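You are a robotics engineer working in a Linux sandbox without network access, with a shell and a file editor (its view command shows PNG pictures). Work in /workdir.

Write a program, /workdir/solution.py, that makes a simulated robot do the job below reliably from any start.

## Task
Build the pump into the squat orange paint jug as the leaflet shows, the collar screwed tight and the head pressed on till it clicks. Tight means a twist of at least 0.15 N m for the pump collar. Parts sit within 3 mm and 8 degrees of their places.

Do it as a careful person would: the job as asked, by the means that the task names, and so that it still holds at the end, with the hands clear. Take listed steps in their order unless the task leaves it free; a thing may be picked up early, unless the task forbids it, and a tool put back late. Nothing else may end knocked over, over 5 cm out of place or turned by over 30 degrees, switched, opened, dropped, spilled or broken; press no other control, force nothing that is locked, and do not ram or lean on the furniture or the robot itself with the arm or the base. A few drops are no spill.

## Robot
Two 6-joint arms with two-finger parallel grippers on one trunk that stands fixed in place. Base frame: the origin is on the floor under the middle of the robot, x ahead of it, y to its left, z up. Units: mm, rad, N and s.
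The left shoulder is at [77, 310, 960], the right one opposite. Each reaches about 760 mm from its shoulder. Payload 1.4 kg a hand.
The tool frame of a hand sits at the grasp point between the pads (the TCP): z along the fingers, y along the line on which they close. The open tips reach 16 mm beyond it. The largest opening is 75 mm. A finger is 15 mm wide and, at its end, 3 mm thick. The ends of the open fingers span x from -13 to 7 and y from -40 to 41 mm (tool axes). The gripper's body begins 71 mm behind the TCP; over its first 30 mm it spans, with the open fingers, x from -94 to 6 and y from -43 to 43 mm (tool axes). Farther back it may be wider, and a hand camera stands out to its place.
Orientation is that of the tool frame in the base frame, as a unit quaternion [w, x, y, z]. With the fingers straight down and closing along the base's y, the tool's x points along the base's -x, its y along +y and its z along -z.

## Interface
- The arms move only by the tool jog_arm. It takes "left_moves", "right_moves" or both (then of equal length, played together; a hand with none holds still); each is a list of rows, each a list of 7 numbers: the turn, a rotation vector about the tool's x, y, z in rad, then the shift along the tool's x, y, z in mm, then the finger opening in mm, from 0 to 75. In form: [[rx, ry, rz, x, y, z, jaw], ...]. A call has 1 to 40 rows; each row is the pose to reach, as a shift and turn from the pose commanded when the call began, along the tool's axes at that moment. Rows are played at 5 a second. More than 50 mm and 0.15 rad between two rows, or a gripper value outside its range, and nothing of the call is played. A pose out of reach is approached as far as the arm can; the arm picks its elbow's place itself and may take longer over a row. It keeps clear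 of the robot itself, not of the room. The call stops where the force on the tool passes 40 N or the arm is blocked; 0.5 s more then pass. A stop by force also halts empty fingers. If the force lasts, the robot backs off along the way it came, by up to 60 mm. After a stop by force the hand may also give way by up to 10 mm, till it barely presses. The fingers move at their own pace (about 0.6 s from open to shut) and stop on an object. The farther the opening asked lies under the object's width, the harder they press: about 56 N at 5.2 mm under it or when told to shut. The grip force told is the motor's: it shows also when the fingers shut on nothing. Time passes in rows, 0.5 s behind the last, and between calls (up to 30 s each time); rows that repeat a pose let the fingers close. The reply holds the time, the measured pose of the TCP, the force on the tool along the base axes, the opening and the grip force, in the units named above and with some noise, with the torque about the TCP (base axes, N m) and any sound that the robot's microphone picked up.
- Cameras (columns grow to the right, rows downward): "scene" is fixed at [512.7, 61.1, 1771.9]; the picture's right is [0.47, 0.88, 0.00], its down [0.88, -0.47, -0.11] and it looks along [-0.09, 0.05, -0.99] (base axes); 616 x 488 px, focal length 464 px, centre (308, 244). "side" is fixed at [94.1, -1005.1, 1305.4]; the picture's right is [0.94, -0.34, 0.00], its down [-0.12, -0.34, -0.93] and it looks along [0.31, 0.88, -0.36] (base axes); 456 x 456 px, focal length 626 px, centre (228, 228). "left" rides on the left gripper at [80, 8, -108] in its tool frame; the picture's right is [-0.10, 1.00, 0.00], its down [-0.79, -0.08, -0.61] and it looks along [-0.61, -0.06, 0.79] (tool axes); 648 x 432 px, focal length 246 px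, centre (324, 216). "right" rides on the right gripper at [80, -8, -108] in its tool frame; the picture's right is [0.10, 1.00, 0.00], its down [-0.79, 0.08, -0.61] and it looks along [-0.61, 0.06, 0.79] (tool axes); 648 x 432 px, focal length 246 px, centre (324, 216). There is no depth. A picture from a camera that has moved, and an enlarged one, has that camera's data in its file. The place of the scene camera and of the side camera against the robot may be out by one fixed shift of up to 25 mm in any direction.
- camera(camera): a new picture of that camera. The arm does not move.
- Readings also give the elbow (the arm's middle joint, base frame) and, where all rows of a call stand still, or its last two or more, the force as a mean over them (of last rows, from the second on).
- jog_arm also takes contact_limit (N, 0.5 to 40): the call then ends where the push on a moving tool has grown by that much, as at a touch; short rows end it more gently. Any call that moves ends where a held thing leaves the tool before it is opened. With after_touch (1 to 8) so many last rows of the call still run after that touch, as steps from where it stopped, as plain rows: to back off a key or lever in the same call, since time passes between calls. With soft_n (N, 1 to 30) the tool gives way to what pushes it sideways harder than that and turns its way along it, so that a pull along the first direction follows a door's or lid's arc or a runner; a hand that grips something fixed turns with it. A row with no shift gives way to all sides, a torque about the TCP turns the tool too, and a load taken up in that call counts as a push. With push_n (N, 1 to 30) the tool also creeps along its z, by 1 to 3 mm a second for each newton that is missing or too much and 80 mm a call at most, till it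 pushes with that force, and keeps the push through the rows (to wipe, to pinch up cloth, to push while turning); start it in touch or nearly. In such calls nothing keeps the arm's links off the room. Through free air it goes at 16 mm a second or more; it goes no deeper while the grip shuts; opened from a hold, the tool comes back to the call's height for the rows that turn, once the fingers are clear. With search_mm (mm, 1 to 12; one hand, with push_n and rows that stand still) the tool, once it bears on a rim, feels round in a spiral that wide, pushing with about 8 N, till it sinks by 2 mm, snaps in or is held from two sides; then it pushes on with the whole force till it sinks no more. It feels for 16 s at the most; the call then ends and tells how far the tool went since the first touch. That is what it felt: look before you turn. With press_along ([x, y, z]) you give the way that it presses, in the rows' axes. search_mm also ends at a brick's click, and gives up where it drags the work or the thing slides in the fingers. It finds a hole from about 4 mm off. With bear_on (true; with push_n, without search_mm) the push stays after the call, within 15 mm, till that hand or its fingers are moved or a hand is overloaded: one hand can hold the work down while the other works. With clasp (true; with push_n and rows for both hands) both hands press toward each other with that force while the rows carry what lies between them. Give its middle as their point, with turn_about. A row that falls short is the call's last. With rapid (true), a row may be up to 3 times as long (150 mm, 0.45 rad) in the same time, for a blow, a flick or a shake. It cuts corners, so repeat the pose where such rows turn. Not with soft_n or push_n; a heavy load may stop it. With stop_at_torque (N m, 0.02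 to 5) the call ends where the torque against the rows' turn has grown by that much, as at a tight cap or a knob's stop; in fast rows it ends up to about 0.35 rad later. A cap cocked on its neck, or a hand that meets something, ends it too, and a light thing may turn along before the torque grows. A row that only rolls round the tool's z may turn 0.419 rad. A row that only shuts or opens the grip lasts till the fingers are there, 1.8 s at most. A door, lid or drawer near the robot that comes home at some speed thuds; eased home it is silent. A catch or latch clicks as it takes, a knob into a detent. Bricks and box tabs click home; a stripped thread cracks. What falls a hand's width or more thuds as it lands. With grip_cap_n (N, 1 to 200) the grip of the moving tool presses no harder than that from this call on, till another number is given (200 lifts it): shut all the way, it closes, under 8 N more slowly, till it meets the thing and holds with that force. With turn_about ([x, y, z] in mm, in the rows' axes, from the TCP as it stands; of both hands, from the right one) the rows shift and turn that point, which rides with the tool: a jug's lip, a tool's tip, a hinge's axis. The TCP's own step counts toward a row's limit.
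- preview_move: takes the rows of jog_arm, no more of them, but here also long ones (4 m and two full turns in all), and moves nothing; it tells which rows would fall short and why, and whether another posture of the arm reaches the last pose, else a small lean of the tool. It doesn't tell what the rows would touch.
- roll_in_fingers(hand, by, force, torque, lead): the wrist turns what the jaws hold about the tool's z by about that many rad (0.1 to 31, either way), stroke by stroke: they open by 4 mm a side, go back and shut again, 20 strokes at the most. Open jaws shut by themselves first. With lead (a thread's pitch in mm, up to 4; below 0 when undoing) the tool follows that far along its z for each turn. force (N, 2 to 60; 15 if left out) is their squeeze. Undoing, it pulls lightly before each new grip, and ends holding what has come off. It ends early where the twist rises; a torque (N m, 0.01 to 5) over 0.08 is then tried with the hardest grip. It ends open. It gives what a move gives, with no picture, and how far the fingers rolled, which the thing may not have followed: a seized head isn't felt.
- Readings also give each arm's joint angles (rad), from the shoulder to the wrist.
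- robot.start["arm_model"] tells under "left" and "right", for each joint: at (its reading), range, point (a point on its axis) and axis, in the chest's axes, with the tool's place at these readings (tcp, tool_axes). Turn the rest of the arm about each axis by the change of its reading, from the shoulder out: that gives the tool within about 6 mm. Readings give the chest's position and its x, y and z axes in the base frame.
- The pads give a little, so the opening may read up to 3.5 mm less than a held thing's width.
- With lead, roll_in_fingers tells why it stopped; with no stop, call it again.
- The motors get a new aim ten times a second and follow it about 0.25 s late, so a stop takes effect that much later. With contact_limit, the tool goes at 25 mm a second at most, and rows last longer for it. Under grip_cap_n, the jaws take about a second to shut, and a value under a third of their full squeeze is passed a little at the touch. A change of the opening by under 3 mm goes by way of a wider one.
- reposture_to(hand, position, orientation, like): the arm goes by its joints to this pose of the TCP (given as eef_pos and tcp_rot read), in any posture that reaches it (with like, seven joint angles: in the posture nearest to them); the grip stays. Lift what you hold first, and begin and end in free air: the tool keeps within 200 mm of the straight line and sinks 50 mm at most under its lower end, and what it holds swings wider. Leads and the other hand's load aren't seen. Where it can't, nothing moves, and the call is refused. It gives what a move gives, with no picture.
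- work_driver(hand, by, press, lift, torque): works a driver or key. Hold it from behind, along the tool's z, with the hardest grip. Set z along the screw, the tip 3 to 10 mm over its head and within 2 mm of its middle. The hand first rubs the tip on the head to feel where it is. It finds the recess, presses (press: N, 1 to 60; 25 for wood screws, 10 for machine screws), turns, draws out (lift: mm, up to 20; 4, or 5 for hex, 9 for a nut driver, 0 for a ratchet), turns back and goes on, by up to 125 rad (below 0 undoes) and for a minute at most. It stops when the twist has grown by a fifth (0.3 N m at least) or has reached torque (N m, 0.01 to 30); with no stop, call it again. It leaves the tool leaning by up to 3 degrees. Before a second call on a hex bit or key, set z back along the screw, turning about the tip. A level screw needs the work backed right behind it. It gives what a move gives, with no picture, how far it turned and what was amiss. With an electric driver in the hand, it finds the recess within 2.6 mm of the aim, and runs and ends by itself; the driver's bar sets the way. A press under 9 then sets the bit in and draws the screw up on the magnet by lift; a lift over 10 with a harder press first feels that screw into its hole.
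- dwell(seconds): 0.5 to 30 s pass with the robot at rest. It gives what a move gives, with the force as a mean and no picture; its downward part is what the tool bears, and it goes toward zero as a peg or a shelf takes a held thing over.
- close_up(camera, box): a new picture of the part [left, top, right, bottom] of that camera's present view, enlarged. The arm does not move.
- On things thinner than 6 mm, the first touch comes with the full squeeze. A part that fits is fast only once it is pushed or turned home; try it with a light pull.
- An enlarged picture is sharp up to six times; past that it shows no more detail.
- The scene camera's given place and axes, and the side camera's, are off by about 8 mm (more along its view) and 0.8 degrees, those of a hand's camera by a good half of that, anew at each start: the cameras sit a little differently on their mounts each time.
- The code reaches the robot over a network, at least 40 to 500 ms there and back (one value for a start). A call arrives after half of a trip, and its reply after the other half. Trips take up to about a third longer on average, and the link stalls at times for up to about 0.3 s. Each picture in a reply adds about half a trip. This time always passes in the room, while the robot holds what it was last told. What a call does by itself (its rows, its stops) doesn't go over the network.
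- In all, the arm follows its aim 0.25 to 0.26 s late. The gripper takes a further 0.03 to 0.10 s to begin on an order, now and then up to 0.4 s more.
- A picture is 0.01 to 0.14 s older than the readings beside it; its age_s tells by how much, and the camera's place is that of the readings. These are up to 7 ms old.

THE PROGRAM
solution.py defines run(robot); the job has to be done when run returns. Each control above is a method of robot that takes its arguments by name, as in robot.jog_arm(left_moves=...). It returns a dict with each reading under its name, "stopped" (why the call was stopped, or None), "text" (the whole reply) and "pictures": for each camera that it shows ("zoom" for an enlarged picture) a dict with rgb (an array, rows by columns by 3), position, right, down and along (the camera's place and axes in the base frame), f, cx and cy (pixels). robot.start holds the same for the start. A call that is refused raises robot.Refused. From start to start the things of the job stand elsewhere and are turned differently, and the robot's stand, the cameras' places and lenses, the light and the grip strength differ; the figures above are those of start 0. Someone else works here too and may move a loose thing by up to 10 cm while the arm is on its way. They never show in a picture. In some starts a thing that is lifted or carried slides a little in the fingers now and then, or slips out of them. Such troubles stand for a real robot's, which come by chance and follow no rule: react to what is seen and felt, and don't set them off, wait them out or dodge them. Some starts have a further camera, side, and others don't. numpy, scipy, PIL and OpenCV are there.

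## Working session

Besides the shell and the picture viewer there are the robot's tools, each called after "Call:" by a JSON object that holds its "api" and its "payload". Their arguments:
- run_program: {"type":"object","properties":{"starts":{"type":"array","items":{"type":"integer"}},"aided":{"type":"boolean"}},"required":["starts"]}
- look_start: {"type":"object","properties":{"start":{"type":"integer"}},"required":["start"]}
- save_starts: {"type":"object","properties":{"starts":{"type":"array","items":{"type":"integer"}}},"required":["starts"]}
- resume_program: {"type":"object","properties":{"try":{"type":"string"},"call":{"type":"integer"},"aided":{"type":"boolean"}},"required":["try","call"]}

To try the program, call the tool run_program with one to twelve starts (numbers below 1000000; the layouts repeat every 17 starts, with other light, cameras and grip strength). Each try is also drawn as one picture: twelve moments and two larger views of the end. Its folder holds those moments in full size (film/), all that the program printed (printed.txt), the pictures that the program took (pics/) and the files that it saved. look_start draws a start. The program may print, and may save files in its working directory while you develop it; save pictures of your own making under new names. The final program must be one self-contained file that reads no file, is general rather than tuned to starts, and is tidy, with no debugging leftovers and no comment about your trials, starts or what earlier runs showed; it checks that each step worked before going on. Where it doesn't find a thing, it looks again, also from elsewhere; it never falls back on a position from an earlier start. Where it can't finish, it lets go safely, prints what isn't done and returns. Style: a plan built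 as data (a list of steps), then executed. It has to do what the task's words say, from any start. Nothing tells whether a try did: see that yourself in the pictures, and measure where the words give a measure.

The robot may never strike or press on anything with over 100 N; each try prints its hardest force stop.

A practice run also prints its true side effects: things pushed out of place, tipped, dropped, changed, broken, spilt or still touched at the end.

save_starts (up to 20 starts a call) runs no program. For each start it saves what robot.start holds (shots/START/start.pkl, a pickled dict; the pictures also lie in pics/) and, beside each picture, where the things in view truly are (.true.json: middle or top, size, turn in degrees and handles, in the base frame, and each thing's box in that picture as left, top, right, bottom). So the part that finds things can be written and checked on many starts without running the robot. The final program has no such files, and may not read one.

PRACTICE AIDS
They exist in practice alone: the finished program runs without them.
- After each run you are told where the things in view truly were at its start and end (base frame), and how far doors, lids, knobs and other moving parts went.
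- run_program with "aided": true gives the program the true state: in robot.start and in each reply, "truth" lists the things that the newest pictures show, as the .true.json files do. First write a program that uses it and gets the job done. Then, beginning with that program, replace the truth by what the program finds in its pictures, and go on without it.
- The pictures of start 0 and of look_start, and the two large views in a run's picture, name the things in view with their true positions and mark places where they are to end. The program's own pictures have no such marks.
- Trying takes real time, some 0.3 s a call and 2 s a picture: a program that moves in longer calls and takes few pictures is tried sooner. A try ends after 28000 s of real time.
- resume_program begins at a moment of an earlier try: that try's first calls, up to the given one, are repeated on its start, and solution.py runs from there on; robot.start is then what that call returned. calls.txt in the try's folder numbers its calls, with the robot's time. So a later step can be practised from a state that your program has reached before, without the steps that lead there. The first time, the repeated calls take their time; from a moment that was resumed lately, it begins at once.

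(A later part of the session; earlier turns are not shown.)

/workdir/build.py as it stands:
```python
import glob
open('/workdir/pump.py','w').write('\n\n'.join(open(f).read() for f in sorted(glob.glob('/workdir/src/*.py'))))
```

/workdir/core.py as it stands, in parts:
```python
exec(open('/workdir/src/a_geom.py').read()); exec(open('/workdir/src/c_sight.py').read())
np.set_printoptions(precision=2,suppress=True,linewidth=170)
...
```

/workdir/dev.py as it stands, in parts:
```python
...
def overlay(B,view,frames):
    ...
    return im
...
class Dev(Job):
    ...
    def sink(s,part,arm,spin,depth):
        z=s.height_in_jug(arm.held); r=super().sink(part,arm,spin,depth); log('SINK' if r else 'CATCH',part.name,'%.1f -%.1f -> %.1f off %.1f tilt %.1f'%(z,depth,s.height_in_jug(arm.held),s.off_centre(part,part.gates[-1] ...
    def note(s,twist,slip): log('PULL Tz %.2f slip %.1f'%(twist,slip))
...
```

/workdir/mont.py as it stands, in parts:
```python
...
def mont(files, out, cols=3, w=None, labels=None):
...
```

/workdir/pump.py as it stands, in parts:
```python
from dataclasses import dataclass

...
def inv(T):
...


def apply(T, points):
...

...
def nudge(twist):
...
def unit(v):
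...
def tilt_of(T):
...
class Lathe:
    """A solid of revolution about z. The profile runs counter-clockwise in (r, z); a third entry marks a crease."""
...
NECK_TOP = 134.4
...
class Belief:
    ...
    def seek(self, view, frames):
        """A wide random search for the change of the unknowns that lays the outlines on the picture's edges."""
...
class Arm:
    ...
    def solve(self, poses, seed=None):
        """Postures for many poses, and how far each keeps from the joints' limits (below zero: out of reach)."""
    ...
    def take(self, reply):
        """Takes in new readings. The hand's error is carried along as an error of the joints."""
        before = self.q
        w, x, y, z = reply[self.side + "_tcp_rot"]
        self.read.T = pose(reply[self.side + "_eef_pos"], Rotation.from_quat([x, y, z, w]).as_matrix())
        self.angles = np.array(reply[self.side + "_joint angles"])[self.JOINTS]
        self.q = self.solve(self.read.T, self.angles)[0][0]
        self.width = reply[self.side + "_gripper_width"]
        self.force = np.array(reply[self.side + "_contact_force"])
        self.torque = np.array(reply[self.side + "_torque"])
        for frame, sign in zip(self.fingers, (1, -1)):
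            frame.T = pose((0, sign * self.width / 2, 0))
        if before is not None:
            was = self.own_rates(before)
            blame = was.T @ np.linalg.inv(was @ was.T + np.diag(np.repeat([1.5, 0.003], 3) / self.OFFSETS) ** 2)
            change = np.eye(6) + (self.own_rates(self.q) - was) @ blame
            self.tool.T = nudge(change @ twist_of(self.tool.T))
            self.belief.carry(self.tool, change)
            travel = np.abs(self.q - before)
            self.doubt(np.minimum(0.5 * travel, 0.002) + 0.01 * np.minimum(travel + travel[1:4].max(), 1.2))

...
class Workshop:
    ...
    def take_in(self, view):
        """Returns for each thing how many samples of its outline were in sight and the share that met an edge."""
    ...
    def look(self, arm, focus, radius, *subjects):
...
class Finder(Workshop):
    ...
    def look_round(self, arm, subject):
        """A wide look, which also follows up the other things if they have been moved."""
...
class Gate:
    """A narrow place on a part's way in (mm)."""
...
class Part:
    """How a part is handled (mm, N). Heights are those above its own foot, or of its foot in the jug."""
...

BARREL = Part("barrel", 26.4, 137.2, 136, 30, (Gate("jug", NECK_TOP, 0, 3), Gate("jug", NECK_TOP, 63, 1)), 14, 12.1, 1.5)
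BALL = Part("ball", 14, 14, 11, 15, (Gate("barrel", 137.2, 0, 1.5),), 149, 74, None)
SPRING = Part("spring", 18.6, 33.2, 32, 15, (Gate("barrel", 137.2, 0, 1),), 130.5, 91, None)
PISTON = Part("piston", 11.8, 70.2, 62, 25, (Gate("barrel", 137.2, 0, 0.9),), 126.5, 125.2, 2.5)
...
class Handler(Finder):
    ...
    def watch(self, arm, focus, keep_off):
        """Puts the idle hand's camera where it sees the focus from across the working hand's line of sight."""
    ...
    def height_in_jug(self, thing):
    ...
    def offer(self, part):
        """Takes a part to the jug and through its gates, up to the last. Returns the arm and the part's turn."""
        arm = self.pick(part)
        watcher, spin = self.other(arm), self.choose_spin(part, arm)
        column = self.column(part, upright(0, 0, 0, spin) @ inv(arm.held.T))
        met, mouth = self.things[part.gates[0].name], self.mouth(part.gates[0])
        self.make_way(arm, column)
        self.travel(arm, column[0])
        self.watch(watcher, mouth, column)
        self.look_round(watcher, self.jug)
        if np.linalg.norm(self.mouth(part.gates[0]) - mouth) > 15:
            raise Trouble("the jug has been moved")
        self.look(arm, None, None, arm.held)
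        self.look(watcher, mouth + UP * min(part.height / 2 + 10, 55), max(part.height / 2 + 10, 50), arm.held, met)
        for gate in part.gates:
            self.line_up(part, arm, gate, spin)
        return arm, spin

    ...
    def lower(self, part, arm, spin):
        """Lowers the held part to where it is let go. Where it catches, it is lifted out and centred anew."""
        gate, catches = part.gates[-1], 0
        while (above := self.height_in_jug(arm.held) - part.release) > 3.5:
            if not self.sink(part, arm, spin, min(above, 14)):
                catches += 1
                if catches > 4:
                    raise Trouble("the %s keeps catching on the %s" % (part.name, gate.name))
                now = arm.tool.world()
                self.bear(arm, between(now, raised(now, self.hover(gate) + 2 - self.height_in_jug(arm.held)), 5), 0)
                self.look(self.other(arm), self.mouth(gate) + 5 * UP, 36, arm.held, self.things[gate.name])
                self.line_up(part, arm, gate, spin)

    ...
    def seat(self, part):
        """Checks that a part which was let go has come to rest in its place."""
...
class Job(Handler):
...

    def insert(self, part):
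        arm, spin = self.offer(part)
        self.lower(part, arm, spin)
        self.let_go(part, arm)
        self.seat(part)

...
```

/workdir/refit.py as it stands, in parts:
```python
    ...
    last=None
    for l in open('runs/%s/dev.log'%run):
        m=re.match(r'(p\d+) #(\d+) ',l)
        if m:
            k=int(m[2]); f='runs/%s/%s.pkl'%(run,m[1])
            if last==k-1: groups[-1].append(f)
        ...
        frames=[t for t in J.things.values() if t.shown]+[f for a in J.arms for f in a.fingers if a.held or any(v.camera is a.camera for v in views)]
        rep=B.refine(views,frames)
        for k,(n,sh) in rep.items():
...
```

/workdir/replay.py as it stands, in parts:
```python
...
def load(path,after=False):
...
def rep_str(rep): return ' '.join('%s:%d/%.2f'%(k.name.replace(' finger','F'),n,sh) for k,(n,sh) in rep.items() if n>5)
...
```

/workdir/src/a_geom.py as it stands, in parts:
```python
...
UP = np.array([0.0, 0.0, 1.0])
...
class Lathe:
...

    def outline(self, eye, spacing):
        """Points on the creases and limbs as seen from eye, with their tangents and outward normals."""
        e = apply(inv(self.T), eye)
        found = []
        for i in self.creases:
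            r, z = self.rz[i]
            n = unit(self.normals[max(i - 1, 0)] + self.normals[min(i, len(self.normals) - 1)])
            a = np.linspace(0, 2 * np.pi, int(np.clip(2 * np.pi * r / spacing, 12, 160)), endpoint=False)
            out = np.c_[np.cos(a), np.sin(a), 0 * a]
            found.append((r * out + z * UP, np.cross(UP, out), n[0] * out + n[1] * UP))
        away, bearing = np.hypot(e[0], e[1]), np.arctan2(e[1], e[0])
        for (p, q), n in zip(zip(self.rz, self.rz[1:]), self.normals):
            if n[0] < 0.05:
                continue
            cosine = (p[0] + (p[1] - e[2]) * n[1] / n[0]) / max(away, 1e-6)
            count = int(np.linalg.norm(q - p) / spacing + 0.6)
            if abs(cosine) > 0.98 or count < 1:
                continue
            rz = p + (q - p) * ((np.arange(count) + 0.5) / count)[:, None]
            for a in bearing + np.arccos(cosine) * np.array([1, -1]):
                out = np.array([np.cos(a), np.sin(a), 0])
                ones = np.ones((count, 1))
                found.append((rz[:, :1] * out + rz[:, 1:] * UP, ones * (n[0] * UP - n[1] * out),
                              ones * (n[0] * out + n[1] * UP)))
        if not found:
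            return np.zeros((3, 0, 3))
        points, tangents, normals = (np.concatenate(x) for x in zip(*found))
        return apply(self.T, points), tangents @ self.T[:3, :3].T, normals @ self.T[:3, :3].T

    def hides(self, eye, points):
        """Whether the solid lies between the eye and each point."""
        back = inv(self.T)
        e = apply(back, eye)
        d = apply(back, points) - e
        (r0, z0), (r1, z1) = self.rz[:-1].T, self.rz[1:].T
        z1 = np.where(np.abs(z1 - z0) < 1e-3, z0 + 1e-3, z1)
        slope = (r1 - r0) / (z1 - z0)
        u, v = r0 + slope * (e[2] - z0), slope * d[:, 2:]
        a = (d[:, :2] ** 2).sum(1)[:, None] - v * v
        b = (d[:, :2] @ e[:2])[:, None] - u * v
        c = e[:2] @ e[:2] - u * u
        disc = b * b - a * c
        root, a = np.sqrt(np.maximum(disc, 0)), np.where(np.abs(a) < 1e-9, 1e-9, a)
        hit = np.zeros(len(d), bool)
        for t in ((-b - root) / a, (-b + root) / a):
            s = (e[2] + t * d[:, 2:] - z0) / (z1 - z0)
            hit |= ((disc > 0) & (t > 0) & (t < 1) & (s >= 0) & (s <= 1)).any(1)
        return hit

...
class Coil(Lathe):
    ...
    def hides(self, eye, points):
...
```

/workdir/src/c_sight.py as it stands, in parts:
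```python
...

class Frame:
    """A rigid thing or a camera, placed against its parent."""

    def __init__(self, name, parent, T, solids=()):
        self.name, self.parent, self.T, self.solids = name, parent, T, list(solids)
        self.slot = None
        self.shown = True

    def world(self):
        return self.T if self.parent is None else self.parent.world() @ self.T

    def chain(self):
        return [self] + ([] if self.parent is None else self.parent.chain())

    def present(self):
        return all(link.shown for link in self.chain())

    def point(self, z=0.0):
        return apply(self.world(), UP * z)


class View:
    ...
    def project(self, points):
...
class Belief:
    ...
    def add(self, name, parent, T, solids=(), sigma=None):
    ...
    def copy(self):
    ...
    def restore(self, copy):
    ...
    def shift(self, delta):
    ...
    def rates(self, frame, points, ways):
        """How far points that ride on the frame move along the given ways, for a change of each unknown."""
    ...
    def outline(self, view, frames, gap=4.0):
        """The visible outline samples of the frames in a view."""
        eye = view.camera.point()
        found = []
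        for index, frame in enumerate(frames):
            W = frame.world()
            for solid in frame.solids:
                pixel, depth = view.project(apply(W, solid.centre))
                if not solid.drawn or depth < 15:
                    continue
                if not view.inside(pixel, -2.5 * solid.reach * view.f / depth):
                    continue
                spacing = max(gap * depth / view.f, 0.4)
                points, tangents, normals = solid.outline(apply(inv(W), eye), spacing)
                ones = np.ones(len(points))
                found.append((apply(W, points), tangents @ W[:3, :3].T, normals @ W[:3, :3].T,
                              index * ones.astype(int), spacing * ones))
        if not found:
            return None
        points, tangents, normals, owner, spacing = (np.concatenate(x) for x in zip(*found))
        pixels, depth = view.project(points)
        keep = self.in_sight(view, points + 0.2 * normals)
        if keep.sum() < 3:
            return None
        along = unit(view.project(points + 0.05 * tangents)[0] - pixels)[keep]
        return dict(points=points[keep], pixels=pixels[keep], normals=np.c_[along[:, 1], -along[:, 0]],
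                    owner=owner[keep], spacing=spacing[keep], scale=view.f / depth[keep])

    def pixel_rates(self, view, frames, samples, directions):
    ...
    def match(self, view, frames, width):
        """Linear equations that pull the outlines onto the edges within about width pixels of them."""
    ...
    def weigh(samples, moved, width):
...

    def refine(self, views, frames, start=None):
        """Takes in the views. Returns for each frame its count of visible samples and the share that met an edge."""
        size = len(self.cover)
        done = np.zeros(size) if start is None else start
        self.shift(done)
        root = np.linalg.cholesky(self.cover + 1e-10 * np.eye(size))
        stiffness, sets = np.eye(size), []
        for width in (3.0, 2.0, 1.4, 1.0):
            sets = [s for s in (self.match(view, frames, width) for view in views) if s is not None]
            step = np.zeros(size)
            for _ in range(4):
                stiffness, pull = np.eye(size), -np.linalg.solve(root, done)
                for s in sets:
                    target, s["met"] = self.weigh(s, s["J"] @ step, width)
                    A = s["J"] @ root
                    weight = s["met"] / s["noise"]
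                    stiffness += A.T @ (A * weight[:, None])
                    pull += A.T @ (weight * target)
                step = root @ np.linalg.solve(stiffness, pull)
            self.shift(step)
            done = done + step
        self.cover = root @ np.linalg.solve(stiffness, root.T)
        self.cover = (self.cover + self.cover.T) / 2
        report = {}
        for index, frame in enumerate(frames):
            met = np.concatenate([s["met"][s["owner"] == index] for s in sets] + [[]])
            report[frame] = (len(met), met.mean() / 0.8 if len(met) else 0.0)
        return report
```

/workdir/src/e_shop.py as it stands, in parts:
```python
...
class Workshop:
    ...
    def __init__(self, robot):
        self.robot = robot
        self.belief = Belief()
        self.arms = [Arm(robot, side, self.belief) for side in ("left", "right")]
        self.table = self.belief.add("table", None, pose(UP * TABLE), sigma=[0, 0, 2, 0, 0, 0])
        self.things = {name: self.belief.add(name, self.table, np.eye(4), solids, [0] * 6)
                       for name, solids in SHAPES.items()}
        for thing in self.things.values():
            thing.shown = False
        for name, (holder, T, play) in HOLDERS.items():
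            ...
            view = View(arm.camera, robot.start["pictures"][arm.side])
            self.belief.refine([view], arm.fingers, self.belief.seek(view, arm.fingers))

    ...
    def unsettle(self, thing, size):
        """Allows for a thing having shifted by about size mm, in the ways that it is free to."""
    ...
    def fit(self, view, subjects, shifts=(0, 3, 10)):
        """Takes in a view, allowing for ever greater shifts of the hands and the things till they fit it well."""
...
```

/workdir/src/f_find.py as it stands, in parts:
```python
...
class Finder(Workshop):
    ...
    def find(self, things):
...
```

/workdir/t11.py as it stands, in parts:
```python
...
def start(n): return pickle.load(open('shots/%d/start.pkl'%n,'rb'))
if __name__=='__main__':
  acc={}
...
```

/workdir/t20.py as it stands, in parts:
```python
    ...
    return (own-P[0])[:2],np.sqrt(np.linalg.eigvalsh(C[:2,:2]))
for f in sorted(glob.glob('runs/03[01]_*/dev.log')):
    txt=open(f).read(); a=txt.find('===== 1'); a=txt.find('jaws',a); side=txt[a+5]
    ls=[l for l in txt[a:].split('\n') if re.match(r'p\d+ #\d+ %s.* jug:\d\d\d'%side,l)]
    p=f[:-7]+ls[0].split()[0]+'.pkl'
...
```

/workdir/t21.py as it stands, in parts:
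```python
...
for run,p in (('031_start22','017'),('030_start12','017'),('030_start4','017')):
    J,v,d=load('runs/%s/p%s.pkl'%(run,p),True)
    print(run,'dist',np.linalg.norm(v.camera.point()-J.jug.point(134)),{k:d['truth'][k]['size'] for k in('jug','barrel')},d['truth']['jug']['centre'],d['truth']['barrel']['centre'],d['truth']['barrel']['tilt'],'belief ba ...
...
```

View /workdir/v/m.jpg

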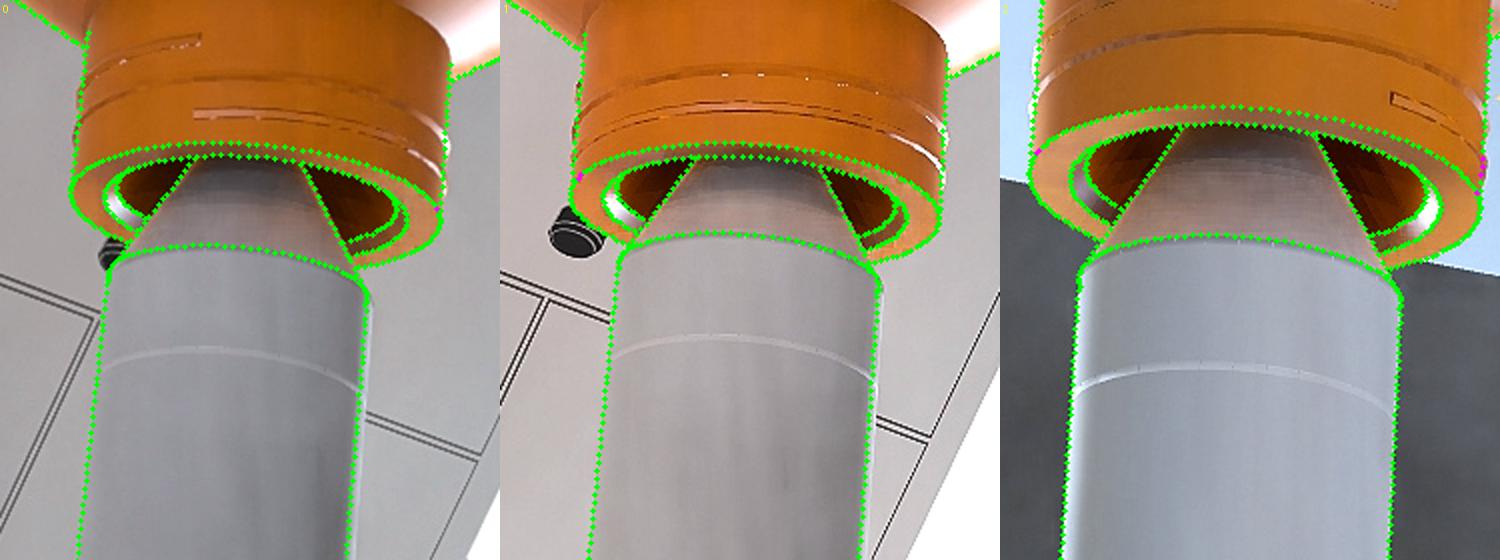

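```bash
cd /workdir; python3 - <<'E'
p='/workdir/src/c_sight.py'; s=open(p).read()
s=s.replace('''        along = unit(view.project(points + 0.05 * tangents)[0] - pixels)[keep]
        return dict(points=points[keep], pixels=pixels[keep], normals=np.c_[along[:, 1], -along[:, 0]],
                    owner=owner[keep], spacing=spacing[keep], scale=view.f / depth[keep])
''','''        across = unit(view.project(points + 0.05 * tangents)[0] - pixels)[:, ::-1] * [1, -1]
        outward = ((view.project(points + 0.05 * normals)[0] - pixels) * across).sum(1) / 0.05
        samples = dict(points=points, pixels=pixels, normals=across, outward=outward, owner=owner, spacing=spacing,
                       scale=view.f / depth)
        return {key: value[keep] for key, value in samples.items()}
''')
a=s.index('    def refine(self')
s=s[:a]+'''    def refine(self, view, frames, start):
        """Takes in a view. Returns for each frame its count of visible samples and the share that met an edge.

        Light and shade make things look a little stouter or slimmer, so each outline may also swell as a whole.
        """
        size = len(self.cover)
        root = np.linalg.cholesky(self.cover + 1e-10 * np.eye(size))
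        self.shift(start)
        done = np.linalg.solve(root, start)
        for width in (3.0, 2.0, 1.4, 1.0):
            samples = self.match(view, frames, width)
            if samples is None:
                return {frame: (0, 0.0) for frame in frames}
            mine = samples["owner"][:, None] == np.arange(len(frames))
            A = np.c_[samples["J"] @ root, mine * SWELL * samples["outward"][:, None]]
            step = np.zeros(A.shape[1])
            for _ in range(4):
                target, met = self.weigh(samples, A @ step, width)
                weighted = A.T * met / samples["noise"]
                stiffness = np.eye(len(step)) + weighted @ A
                step = np.linalg.solve(stiffness, weighted @ target - np.pad(done, (0, len(frames))))
            self.shift(root @ step[:size])
            done += step[:size]
        cover = root @ np.linalg.inv(stiffness)[:size, :size] @ root.T
        self.cover = (cover + cover.T) / 2
        return {frame: (own.sum(), met @ own / (0.8 * max(own.sum(), 1))) for frame, own in zip(frames, mine.T)}
'''
s=s.replace('''room

class Frame''','''room

SWELL = 0.2


class Frame''')
open(p,'w').write(s)
p='/workdir/src/e_shop.py'; s=open(p).read()
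s=s.replace('refine([view]','refine(view'); open(p,'w').write(s)
p='/workdir/src/f_find.py'; s=open(p).read()
s=s.replace('refine([view]','refine(view'); open(p,'w').write(s)
E
python3 build.py; cat > t22.py <<'E'
from replay import *
import re,pump,sys
from t20 import rel
E
cat > t22.py <<'E'
from replay import *
import re,pump,sys
def rel(J):
    b=J.things['barrel']; P=np.array([J.jug.point(NECK_TOP)]*3); loc=apply(inv(b.world()),P[0]); own=b.point(max(loc[2],0))
    A=J.belief.rates(b,np.array([own]*3),np.eye(3))-J.belief.rates(J.jug,P,np.eye(3)); C=A@J.belief.cover@A.T
    return (own-P[0])[:2],np.sqrt(np.linalg.eigvalsh(C[:2,:2]))
def chain(paths):
    """replays pictures in turn, moving the readings between them"""
    J,v,d=load(paths[0]); out=[]
    for k,p in enumerate(paths):
        if k:
            mine=J.belief.copy(); _,v,d=load(p); reads=[a.read.T for a in J.arms]; fing=[[f.T for f in a.fingers] for a in J.arms]; J.belief.restore(mine)
            for a,T,ff in zip(J.arms,reads,fing):
                if np.abs(T-a.read.T).max()>.3:
                    r={a.side+'_tcp_rot':np.roll(Rotation.from_matrix(T[:3,:3]).as_quat(),1),a.side+'_eef_pos':T[:3,3],a.side+'_joint angles':np.insert(a.solve(T)[0][0],2,0),a.side+'_gripper_width':2*ff[0][1,3],a.side+'_contact_force':[0]*3,a.side+'_torque':[0]*3}
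                    a.take(r)
                    if a.held: J.unsettle(a.held,.6)
        else:
            for a in J.arms: a.q=a.solve(a.read.T)[0][0]
        held=[a.held for a in J.arms if a.held]
        yield J,v,held,p
if __name__=='__main__':
  pump.SWELL=float(sys.argv[1]); ch=[]
  for f in sorted(glob.glob('runs/03[01]_*/dev.log')):
    txt=open(f).read(); a=txt.find('===== 1'); a=txt.find('jaws',a); side=txt[a+5]
    ls=[l for l in txt[a:].split('\n') if re.match(r'p\d+ ',l)]
    n=next(i for i,l in enumerate(ls) if re.match(r'p\d+ #\d+ %s.* jug:\d\d\d'%side,l))
    seen=set(); ps=[]
    for l in ls[1:n+1]:
        if l.split()[1] not in seen: ps.append(f[:-7]+l.split()[0]+'.pkl'); seen.add(l.split()[1])
    try:
        for J,v,held,p in chain(ps):
            r0,s0=rel(J); rep=J.fit(v,held+[J.jug])
    except Lost as e: print(f,'lost',p); continue
    r1,s1=rel(J); ch.append(np.linalg.norm(r1-r0)); print(p[5:-4],'sd',s0,'change %.1f'%ch[-1],rep_str(rep))
  print(np.sqrt(np.mean(np.square(ch))))
E
(OMP_NUM_THREADS=1 python3 t22.py 0.2 > /tmp/a.txt 2>&1 &  OMP_NUM_THREADS=1 python3 t22.py 0.5 > /tmp/b.txt 2>&1; wait); cat /tmp/a.txt; cut -c1-46 /tmp/b.txt
```

```text
030_start1/p018 sd [0.1 2.2] change 1.8 jug:436/0.96 barrel:244/0.94
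030_start10/p018 sd [0.1 1.9] change 1.4 jug:389/0.95 barrel:261/0.93 head:100/0.92 block:98/0.93
030_start12/p018 sd [0.1 2.6] change 5.3 jug:412/0.95 barrel:248/0.92 head:17/0.97 block:26/1.00
030_start4/p018 sd [0.1 2.2] change 0.9 jug:462/0.97 barrel:216/0.98
030_start6/p020 sd [0.1 2.8] change 0.9 jug:453/0.96 barrel:208/0.97
030_start8/p018 sd [0.1 2.1] change 5.9 jug:444/0.86 barrel:253/0.93
031_start101/p019 sd [0.1 2.2] change 4.0 jug:436/0.94 barrel:249/0.94 block:18/0.71
031_start13/p018 sd [0.1 2.3] change 2.4 jug:431/0.88 barrel:244/0.92
031_start14/p019 sd [0.1 2.2] change 2.7 jug:454/0.87 barrel:243/0.91
031_start15/p023 sd [0.1 2.2] change 3.5 jug:412/0.92 barrel:270/0.96
031_start17/p018 sd [0.1 2.3] change 0.5 jug:351/0.93 barrel:248/0.94
031_start19/p018 sd [0.1 2. ] change 1.4 jug:453/0.95 barrel:252/0.93
031_start20/p025 sd [0.1 2.2] change 1.8 jug:314/0.84 barrel:280/0.93
031_start203/p020 sd [0.1 2.3] change 2.7 jug:432/0.95 barrel:250/0.94 block:21/0.93
031_start22/p018 sd [0.1 2.6] change 1.2 jug:430/0.95 barrel:255/0.94 head:164/0.91
031_start24/p018 sd [0.1 2.3] change 4.0 jug:386/0.86 barrel:236/0.92
031_start26/p018 sd [0.1 2. ] change 1.7 jug:420/0.96 barrel:257/0.93 head:154/0.90 block:16/0.98
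031_start28/p018 sd [0.1 2.4] change 0.1 jug:449/0.97 barrel:242/0.95
2.8341705626591813
030_start1/p018 sd [0.1 2.7] change 2.9 jug:43
030_start10/p018 sd [0.1 2.1] change 2.1 jug:3
030_start12/p018 sd [0.1 3.1] change 3.8 jug:4
030_start4/p018 sd [0.1 2.7] change 1.5 jug:46
030_start6/p020 sd [0.1 4.2] change 1.5 jug:45
030_start8/p018 sd [0.1 2.5] change 8.9 jug:44
031_start101/p019 sd [0.1 2.5] change 4.8 jug:
031_start13/p018 sd [0.1 2.9] change 5.0 jug:4
031_start14/p019 sd [0.1 2.6] change 4.6 jug:4
031_start15/p023 sd [0.1 2.6] change 4.0 jug:4
031_start17/p018 sd [0.1 2.8] change 0.2 jug:3
031_start19/p018 sd [0.1 2.3] change 1.7 jug:4
031_start20/p025 sd [0.1 2.6] change 7.5 jug:3
031_start203/p020 sd [0.1 2.6] change 1.8 jug:
031_start22/p018 sd [0.1 3.2] change 2.8 jug:4
031_start24/p018 sd [0.1 2.7] change 4.8 jug:3
031_start26/p018 sd [0.1 2.3] change 2.0 jug:4
031_start28/p018 sd [0.1 2.8] change 0.7 jug:4
4.034178919865536
```

```bash
cd /workdir; sed -i 's/^SWELL = 0.2/SWELL = 0.15/' src/c_sight.py; python3 build.py; cat > t23.py <<'E'
from t22 import *
ims=[]
for run,ps in (('031_start14',['072','073','074']),('031_start17',['041','042','043']),('031_start20',['066','067','068'])):
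    for J,v,held,p in chain(['runs/%s/p%s.pkl'%(run,p) for p in ps]):
        sp=J.things['spring']; t=time.process_time()
        try: rep=J.fit(v,[sp])
        except Lost: print('lost'); rep=J.take_in(v)
        print(p[5:-4],'%.1fs'%(time.process_time()-t),'tilt %.1f'%np.degrees(tilt_of(sp.world())),sp.T[:3,3],rep_str(rep)); ims.append(overlay(J.belief,v,J.present()))
mont(ims,'v/m.jpg',3,480)
E
python3 t23.py
```

```text
031_start14/p072 3.9s tilt 1.0 [40.2 25.1 11.8] jug:127/0.94 barrel:51/0.97 spring:56/0.77 piston:90/0.98 ring:46/0.94 head:60/0.89 board:269/0.95 block:42/0.97 leftF:68/1.00 leftF:66/1.00
031_start14/p073 4.2s tilt 19.0 [41.3 31.7  9.4] spring:191/0.82 board:213/0.97 leftF:129/0.99 leftF:116/0.97
031_start14/p074 3.8s tilt 18.9 [41.4 32.1  9.2] spring:259/0.76 board:79/0.99 leftF:163/0.98 leftF:143/0.96
031_start17/p041 2.2s tilt 5.3 [42.4 25.6  9.4] spring:54/0.88 piston:77/0.94 board:271/0.94 rightF:71/0.84 rightF:72/0.99
031_start17/p042 2.8s tilt 5.6 [42.4 25.6  9.9] spring:244/0.77 piston:81/0.95 board:279/0.93 rightF:112/0.85 rightF:126/0.97
031_start17/p043 3.5s tilt 25.7 [39.7 27.3 14.5] spring:296/0.85 board:194/0.92 rightF:153/0.97 rightF:171/0.96
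031_start20/p066 1.1s tilt 0.2 [39.8 24.9 12.4] jug:72/0.96 barrel:18/0.89 spring:72/0.92 piston:86/0.93 collar:82/0.89 ring:34/0.91 head:49/0.82 board:258/0.92 block:58/0.88 leftF:72/0.98 leftF:70/0.99
031_start20/p067 1.1s tilt 0.2 [39.7 24.9 12.4] jug:149/0.91 spring:267/0.87 head:123/0.82 board:208/0.94 block:85/0.92 leftF:136/0.92 leftF:120/0.94
031_start20/p068 1.1s tilt 0.2 [39.7 24.9 12.4] jug:148/0.91 spring:348/0.82 head:32/0.88 board:76/0.95 block:60/0.94 leftF:173/0.84 leftF:158/0.83
```

View /workdir/v/m.jpg

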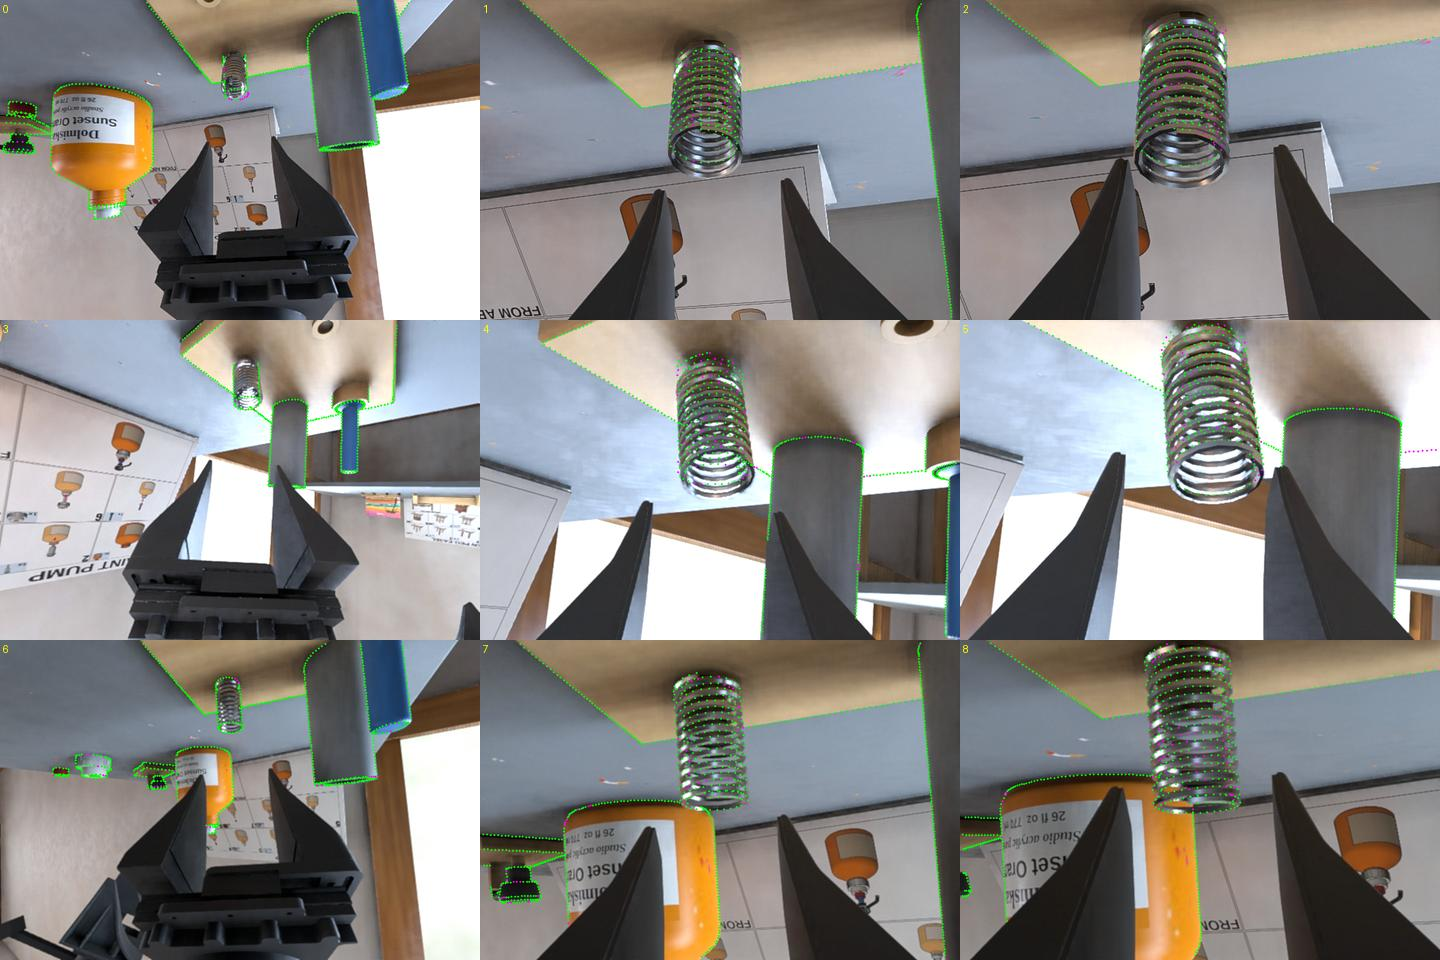

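```bash
cd /workdir; cat > t24.py <<'E'
from t22 import *
class V(Coil):
    def __init__(s,limb,dense,ends,cyl): super().__init__(8.6,.82,(0,1,10,11),(.8,2.3,31.7,33.2)); s.o=(limb,dense,ends,cyl)
    def outline(s,eye,spacing):
        limb,dense,ends,cyl=s.o
        if spacing>2*s.wire or cyl==1: return Lathe.outline(s,eye,spacing)
        def wire(t):
            out=np.c_[np.sin(2*np.pi*t),-np.cos(2*np.pi*t),0*t]
            return s.radius*out+np.interp(t,s.turns,s.heights)[:,None]*UP,out
        F=[]
        def edges(t,signs,front):
            w,out=wire(t); tan=unit(wire(t+1e-3)[0]-w); n=unit(np.cross(tan,eye-w)); n*=np.sign(n[:,2:])
            k=(out@unit(eye*[1,1,0])>0)|(not front)
            for g in signs: F.append(((w+g*s.wire*n)[k],tan[k],g*n[k]))
        if dense: edges(np.arange(0,11,spacing/s.radius/6.28/dense),(1,-1),True)
        if ends:
            t=np.arange(0,1,spacing/s.radius/6.28/ends); edges(t,(-1,),True); edges(t+10,(1,),False)
        if limb:
            b=np.arctan2(eye[1],eye[0])+np.pi/2; h=np.arccos(9.3/np.hypot(*eye[:2]))
            t=(((b+np.array([h,-h]))/2/np.pi%1)[:,None]+np.arange(11)).ravel(); w,out=wire(t)
            for dz in np.linspace(-.3,.3,limb) if limb>1 else [0]: F.append((w+.7*out+dz*UP,0*out+UP,out))
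        if cyl==2: F.append(Lathe.outline(s,eye,spacing))
        return tuple(np.concatenate(x) for x in zip(*F))
VS=dict(cyl=V(0,0,0,1),helix=V(0,.4,0,0),limb_ends=V(4,0,1,0),limb_ends_coil=V(4,.12,1,0),cyl_coil=V(0,.12,0,2))
sel=[]
for run in ['030_start1','030_start4','030_start8','030_start10','030_start12','031_start13','031_start19','031_start24','031_start28','031_start15']:
    txt=open('runs/%s/dev.log'%run).read(); a=txt.find('===== 3'); b=txt.find('jaws',a); c=txt.find('bear',b)
    g=lambda t:[l for l in t.split('\n') if re.match(r'p\d+ .* f(\d{4}|[6-9]\d\d) ',l)]
    sel+=['runs/%s/%s.pkl'%(run,l.split()[0]) for l in g(txt[a:b])[-1:]+g(txt[b:c])[-2:]]
for name in sys.argv[1:]:
    rng=np.random.default_rng(1); E=[];S0=[];S1=[];SW=[]
    for p in sel:
        J,v,d=load(p,True); sp=J.things['spring']; sp.solids=[VS[name]]; B=J.belief
        for a in J.arms: a.q=a.solve(a.read.T)[0][0]
        frames=[f for f in B.frames if f.present() and f.solids]
        J.unsettle(sp,.5); S0.append(B.refine(v,frames,B.seek(v,frames))[sp][1]); ref=v.project(np.array([sp.point(0),sp.point(33)])); c0=B.copy()
        def err():
            px,dep=v.project(np.array([sp.point(0),sp.point(33)])); ax=unit(ref[0][1]-ref[0][0]); e=(px-ref[0])*dep[:,None]/v.f
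            return np.abs(e@[ax[1],-ax[0]]).max(),np.abs(e@ax).mean()
        for k in range(3):
            B.restore(c0); J.unsettle(sp,4); C=B.cover-c0[1]; dl=rng.multivariate_normal(np.zeros(6),C[sp.slot,sp.slot]); big=B.cover
            sp.T=sp.T@nudge(dl); c1=B.copy()
            S1.append(B.refine(v,frames,B.seek(v,frames))[sp][1]); E.append(err())
            B.restore((c1[0],c0[1])); J.unsettle(sp,.3); sh=B.refine(v,frames,B.seek(v,frames))[sp][1]
            if err()[0]>1.5: SW.append(sh)
    E=np.array(E); pc=lambda x,q:np.percentile(x,q).round(2).tolist()
    print(name,'right share',pc(S0,[0,10,50]),'wrong share',pc(SW,[50,90,100]),'lat err',pc(E[:,0],[50,80,90,97]),'ax err',pc(E[:,1],[50,80,90]),flush=True)
E
(OMP_NUM_THREADS=1 python3 t24.py cyl helix cyl_coil > /tmp/a.txt 2>&1 &  OMP_NUM_THREADS=1 python3 t24.py limb_ends limb_ends_coil > /tmp/b.txt 2>&1; wait); cat /tmp/a.txt /tmp/b.txt
```

```text
cyl right share [0.59, 0.72, 0.78] wrong share [0.53, 0.66, 0.71] lat err [0.28, 0.56, 0.98, 2.29] ax err [3.96, 6.46, 8.52]
helix right share [0.79, 0.81, 0.87] wrong share [0.65, 0.75, 0.78] lat err [0.21, 0.56, 1.45, 2.63] ax err [1.89, 4.87, 6.3]
cyl_coil right share [0.63, 0.74, 0.79] wrong share [0.58, 0.68, 0.75] lat err [0.31, 0.81, 1.08, 2.29] ax err [3.28, 5.71, 6.94]
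limb_ends right share [0.62, 0.77, 0.88] wrong share [0.55, 0.66, 0.79] lat err [0.2, 0.56, 1.07, 1.43] ax err [1.63, 5.73, 7.08]
limb_ends_coil right share [0.75, 0.78, 0.86] wrong share [0.6, 0.68, 0.74] lat err [0.17, 0.47, 0.64, 2.82] ax err [1.67, 4.75, 6.1]
```

```bash
cd /workdir; python3 - <<'E'
p='/workdir/src/a_geom.py'; s=open(p).read()
a=s.index('    def outline(self, eye, spacing):\n        if spacing > 2 * self.wire'); b=s.index('    def hides(self, eye, points):\n        return self.core')
s=s[:a]+'''    def wire_at(self, turns):
        out = np.c_[np.sin(2 * np.pi * turns), -np.cos(2 * np.pi * turns), 0 * turns]
        return self.radius * out + np.interp(turns, self.turns, self.heights)[:, None] * UP, out

    def outline(self, eye, spacing):
        """The two end turns, a few points on the turns between them, and the tips of the turns at the limbs."""
        if spacing > 2 * self.wire:
            return super().outline(eye, spacing)
        step, count, found = spacing / (2 * np.pi * self.radius), self.turns[-1], []
        end, body = np.arange(0, 1, step), np.arange(1, count - 1, 8 * step)
        for turns, side in ((np.r_[end, body], -1), (np.r_[body, count - 1 + end], 1)):
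            wire = self.wire_at(turns)[0]
            tangents = unit(self.wire_at(turns + 1e-3)[0] - wire)
            normals = unit(np.cross(tangents, eye - wire))
            normals *= side * np.sign(normals[:, 2:])
            found.append((wire + self.wire * normals, tangents, normals))
        aside = np.arccos(min(self.radius / np.hypot(eye[0], eye[1]), 1))
        limbs = (np.arctan2(eye[0], -eye[1]) + np.array([aside, -aside])) / (2 * np.pi) % 1
        wire, out = self.wire_at((limbs[:, None] + np.arange(count)).ravel())
        found += [(wire + self.wire * (0.85 * out + rise * UP), 0 * out + UP, out) for rise in (-0.36, -0.12, 0.12, 0.36)]
        return tuple(np.concatenate(x) for x in zip(*found))

'''+s[b:]
open(p,'w').write(s)
E
python3 build.py; sed -i 's/^VS=dict(/VS=dict(new=SHAPES["spring"][0],/' t24.py; (OMP_NUM_THREADS=1 python3 t24.py new > /tmp/a.txt 2>&1 & OMP_NUM_THREADS=1 python3 t23.py; wait); cat /tmp/a.txt
```

```text
031_start14/p072 2.2s tilt 1.0 [40.2 25.1 11.8] jug:127/0.94 barrel:51/0.97 spring:56/0.77 piston:90/0.98 ring:46/0.94 head:60/0.89 board:269/0.95 block:42/0.97 leftF:68/1.00 leftF:66/1.00
031_start14/p073 2.0s tilt 6.6 [39.4 21.7 12.5] spring:257/0.81 board:212/0.96 leftF:129/0.99 leftF:116/0.97
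031_start14/p074 2.7s tilt 21.5 [40.1 23.8 13.6] spring:286/0.82 board:77/0.98 leftF:163/0.98 leftF:143/0.96
031_start17/p041 1.6s tilt 6.4 [42.6 25.6  9.2] spring:53/0.89 piston:77/0.95 board:271/0.94 rightF:71/0.84 rightF:72/0.99
031_start17/p042 2.0s tilt 7.2 [42.5 26.   8.9] spring:218/0.77 piston:81/0.94 board:279/0.93 rightF:112/0.85 rightF:126/0.97
031_start17/p043 2.1s tilt 7.3 [42.5 26.   8.9] spring:263/0.71 board:197/0.91 rightF:153/0.97 rightF:171/0.96
031_start20/p066 0.9s tilt 0.2 [39.8 24.9 12.4] jug:72/0.96 barrel:18/0.89 spring:72/0.92 piston:86/0.92 collar:82/0.89 ring:34/0.90 head:49/0.84 board:258/0.92 block:58/0.89 leftF:72/0.98 leftF:70/0.99
031_start20/p067 1.2s tilt 0.2 [39.7 24.9 12.4] jug:150/0.91 spring:257/0.90 head:123/0.82 board:208/0.94 block:85/0.92 leftF:136/0.92 leftF:120/0.94
031_start20/p068 0.8s tilt 0.2 [39.7 24.9 12.4] jug:148/0.90 spring:308/0.86 head:32/0.85 board:76/0.95 block:60/0.94 leftF:173/0.84 leftF:158/0.83
new right share [0.75, 0.79, 0.85] wrong share [0.59, 0.69, 0.73] lat err [0.16, 0.49, 0.66, 1.06] ax err [1.61, 3.84, 6.16]
```

```bash
cd /workdir; python3 - <<'E'
p='/workdir/src/g_job.py'; s=open(p).read()
def rep(a,b):
    global s
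    assert s.count(a)==1,a
    s=s.replace(a,b)
rep('''BARREL = Part("barrel", 26.4, 137.2, 136, 30, (Gate("jug", NECK_TOP, 0, 3), Gate("jug", NECK_TOP, 63, 1)), 14, 12.1, 1.5)
BALL = Part("ball", 14, 14, 11, 15,''','''BARREL = Part("barrel", 26.4, 137.2, 136, 30,
              (Gate("jug", NECK_TOP, 0, 3), Gate("jug", NECK_TOP, 52, 4), Gate("jug", NECK_TOP, 63, 1)), 14, 12.1, 1.5)
BALL = Part("ball", 14, 14, 12.5, 15,''')
rep('''        self.watch(watcher, mouth, column)
        self.look_round(watcher, self.jug)
''','''        self.look(arm, None, None, arm.held, self.jug)
        self.watch(watcher, mouth, column)
        self.look_round(watcher, self.jug)
''')
rep('''        self.look(arm, None, None, arm.held)
''','')
rep('''                if catches > 4:
''','''                if catches > 1 and self.height_in_jug(arm.held) < part.seat + (part.slack or 0):
                    return
                if catches > 4:
''')
rep('''    def insert(self, part):
        arm, spin''','''    def insert(self, part):
        if self.things[part.name].parent is self.jug:
            with suppress(Trouble):
                return self.seat(part)
        arm, spin''')
open(p,'w').write(s)
p='/workdir/src/a_geom.py'; s=open(p).read()
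rep('from dataclasses','from contextlib import suppress\nfrom dataclasses')
open(p,'w').write(s)
E
python3 build.py; cat solution.py; cp pump.py pump_032.py
```

```text
import sys; sys.path.insert(0,'/workdir')
from dev import *
def run(robot):
    J=Dev(robot); go(J)
```

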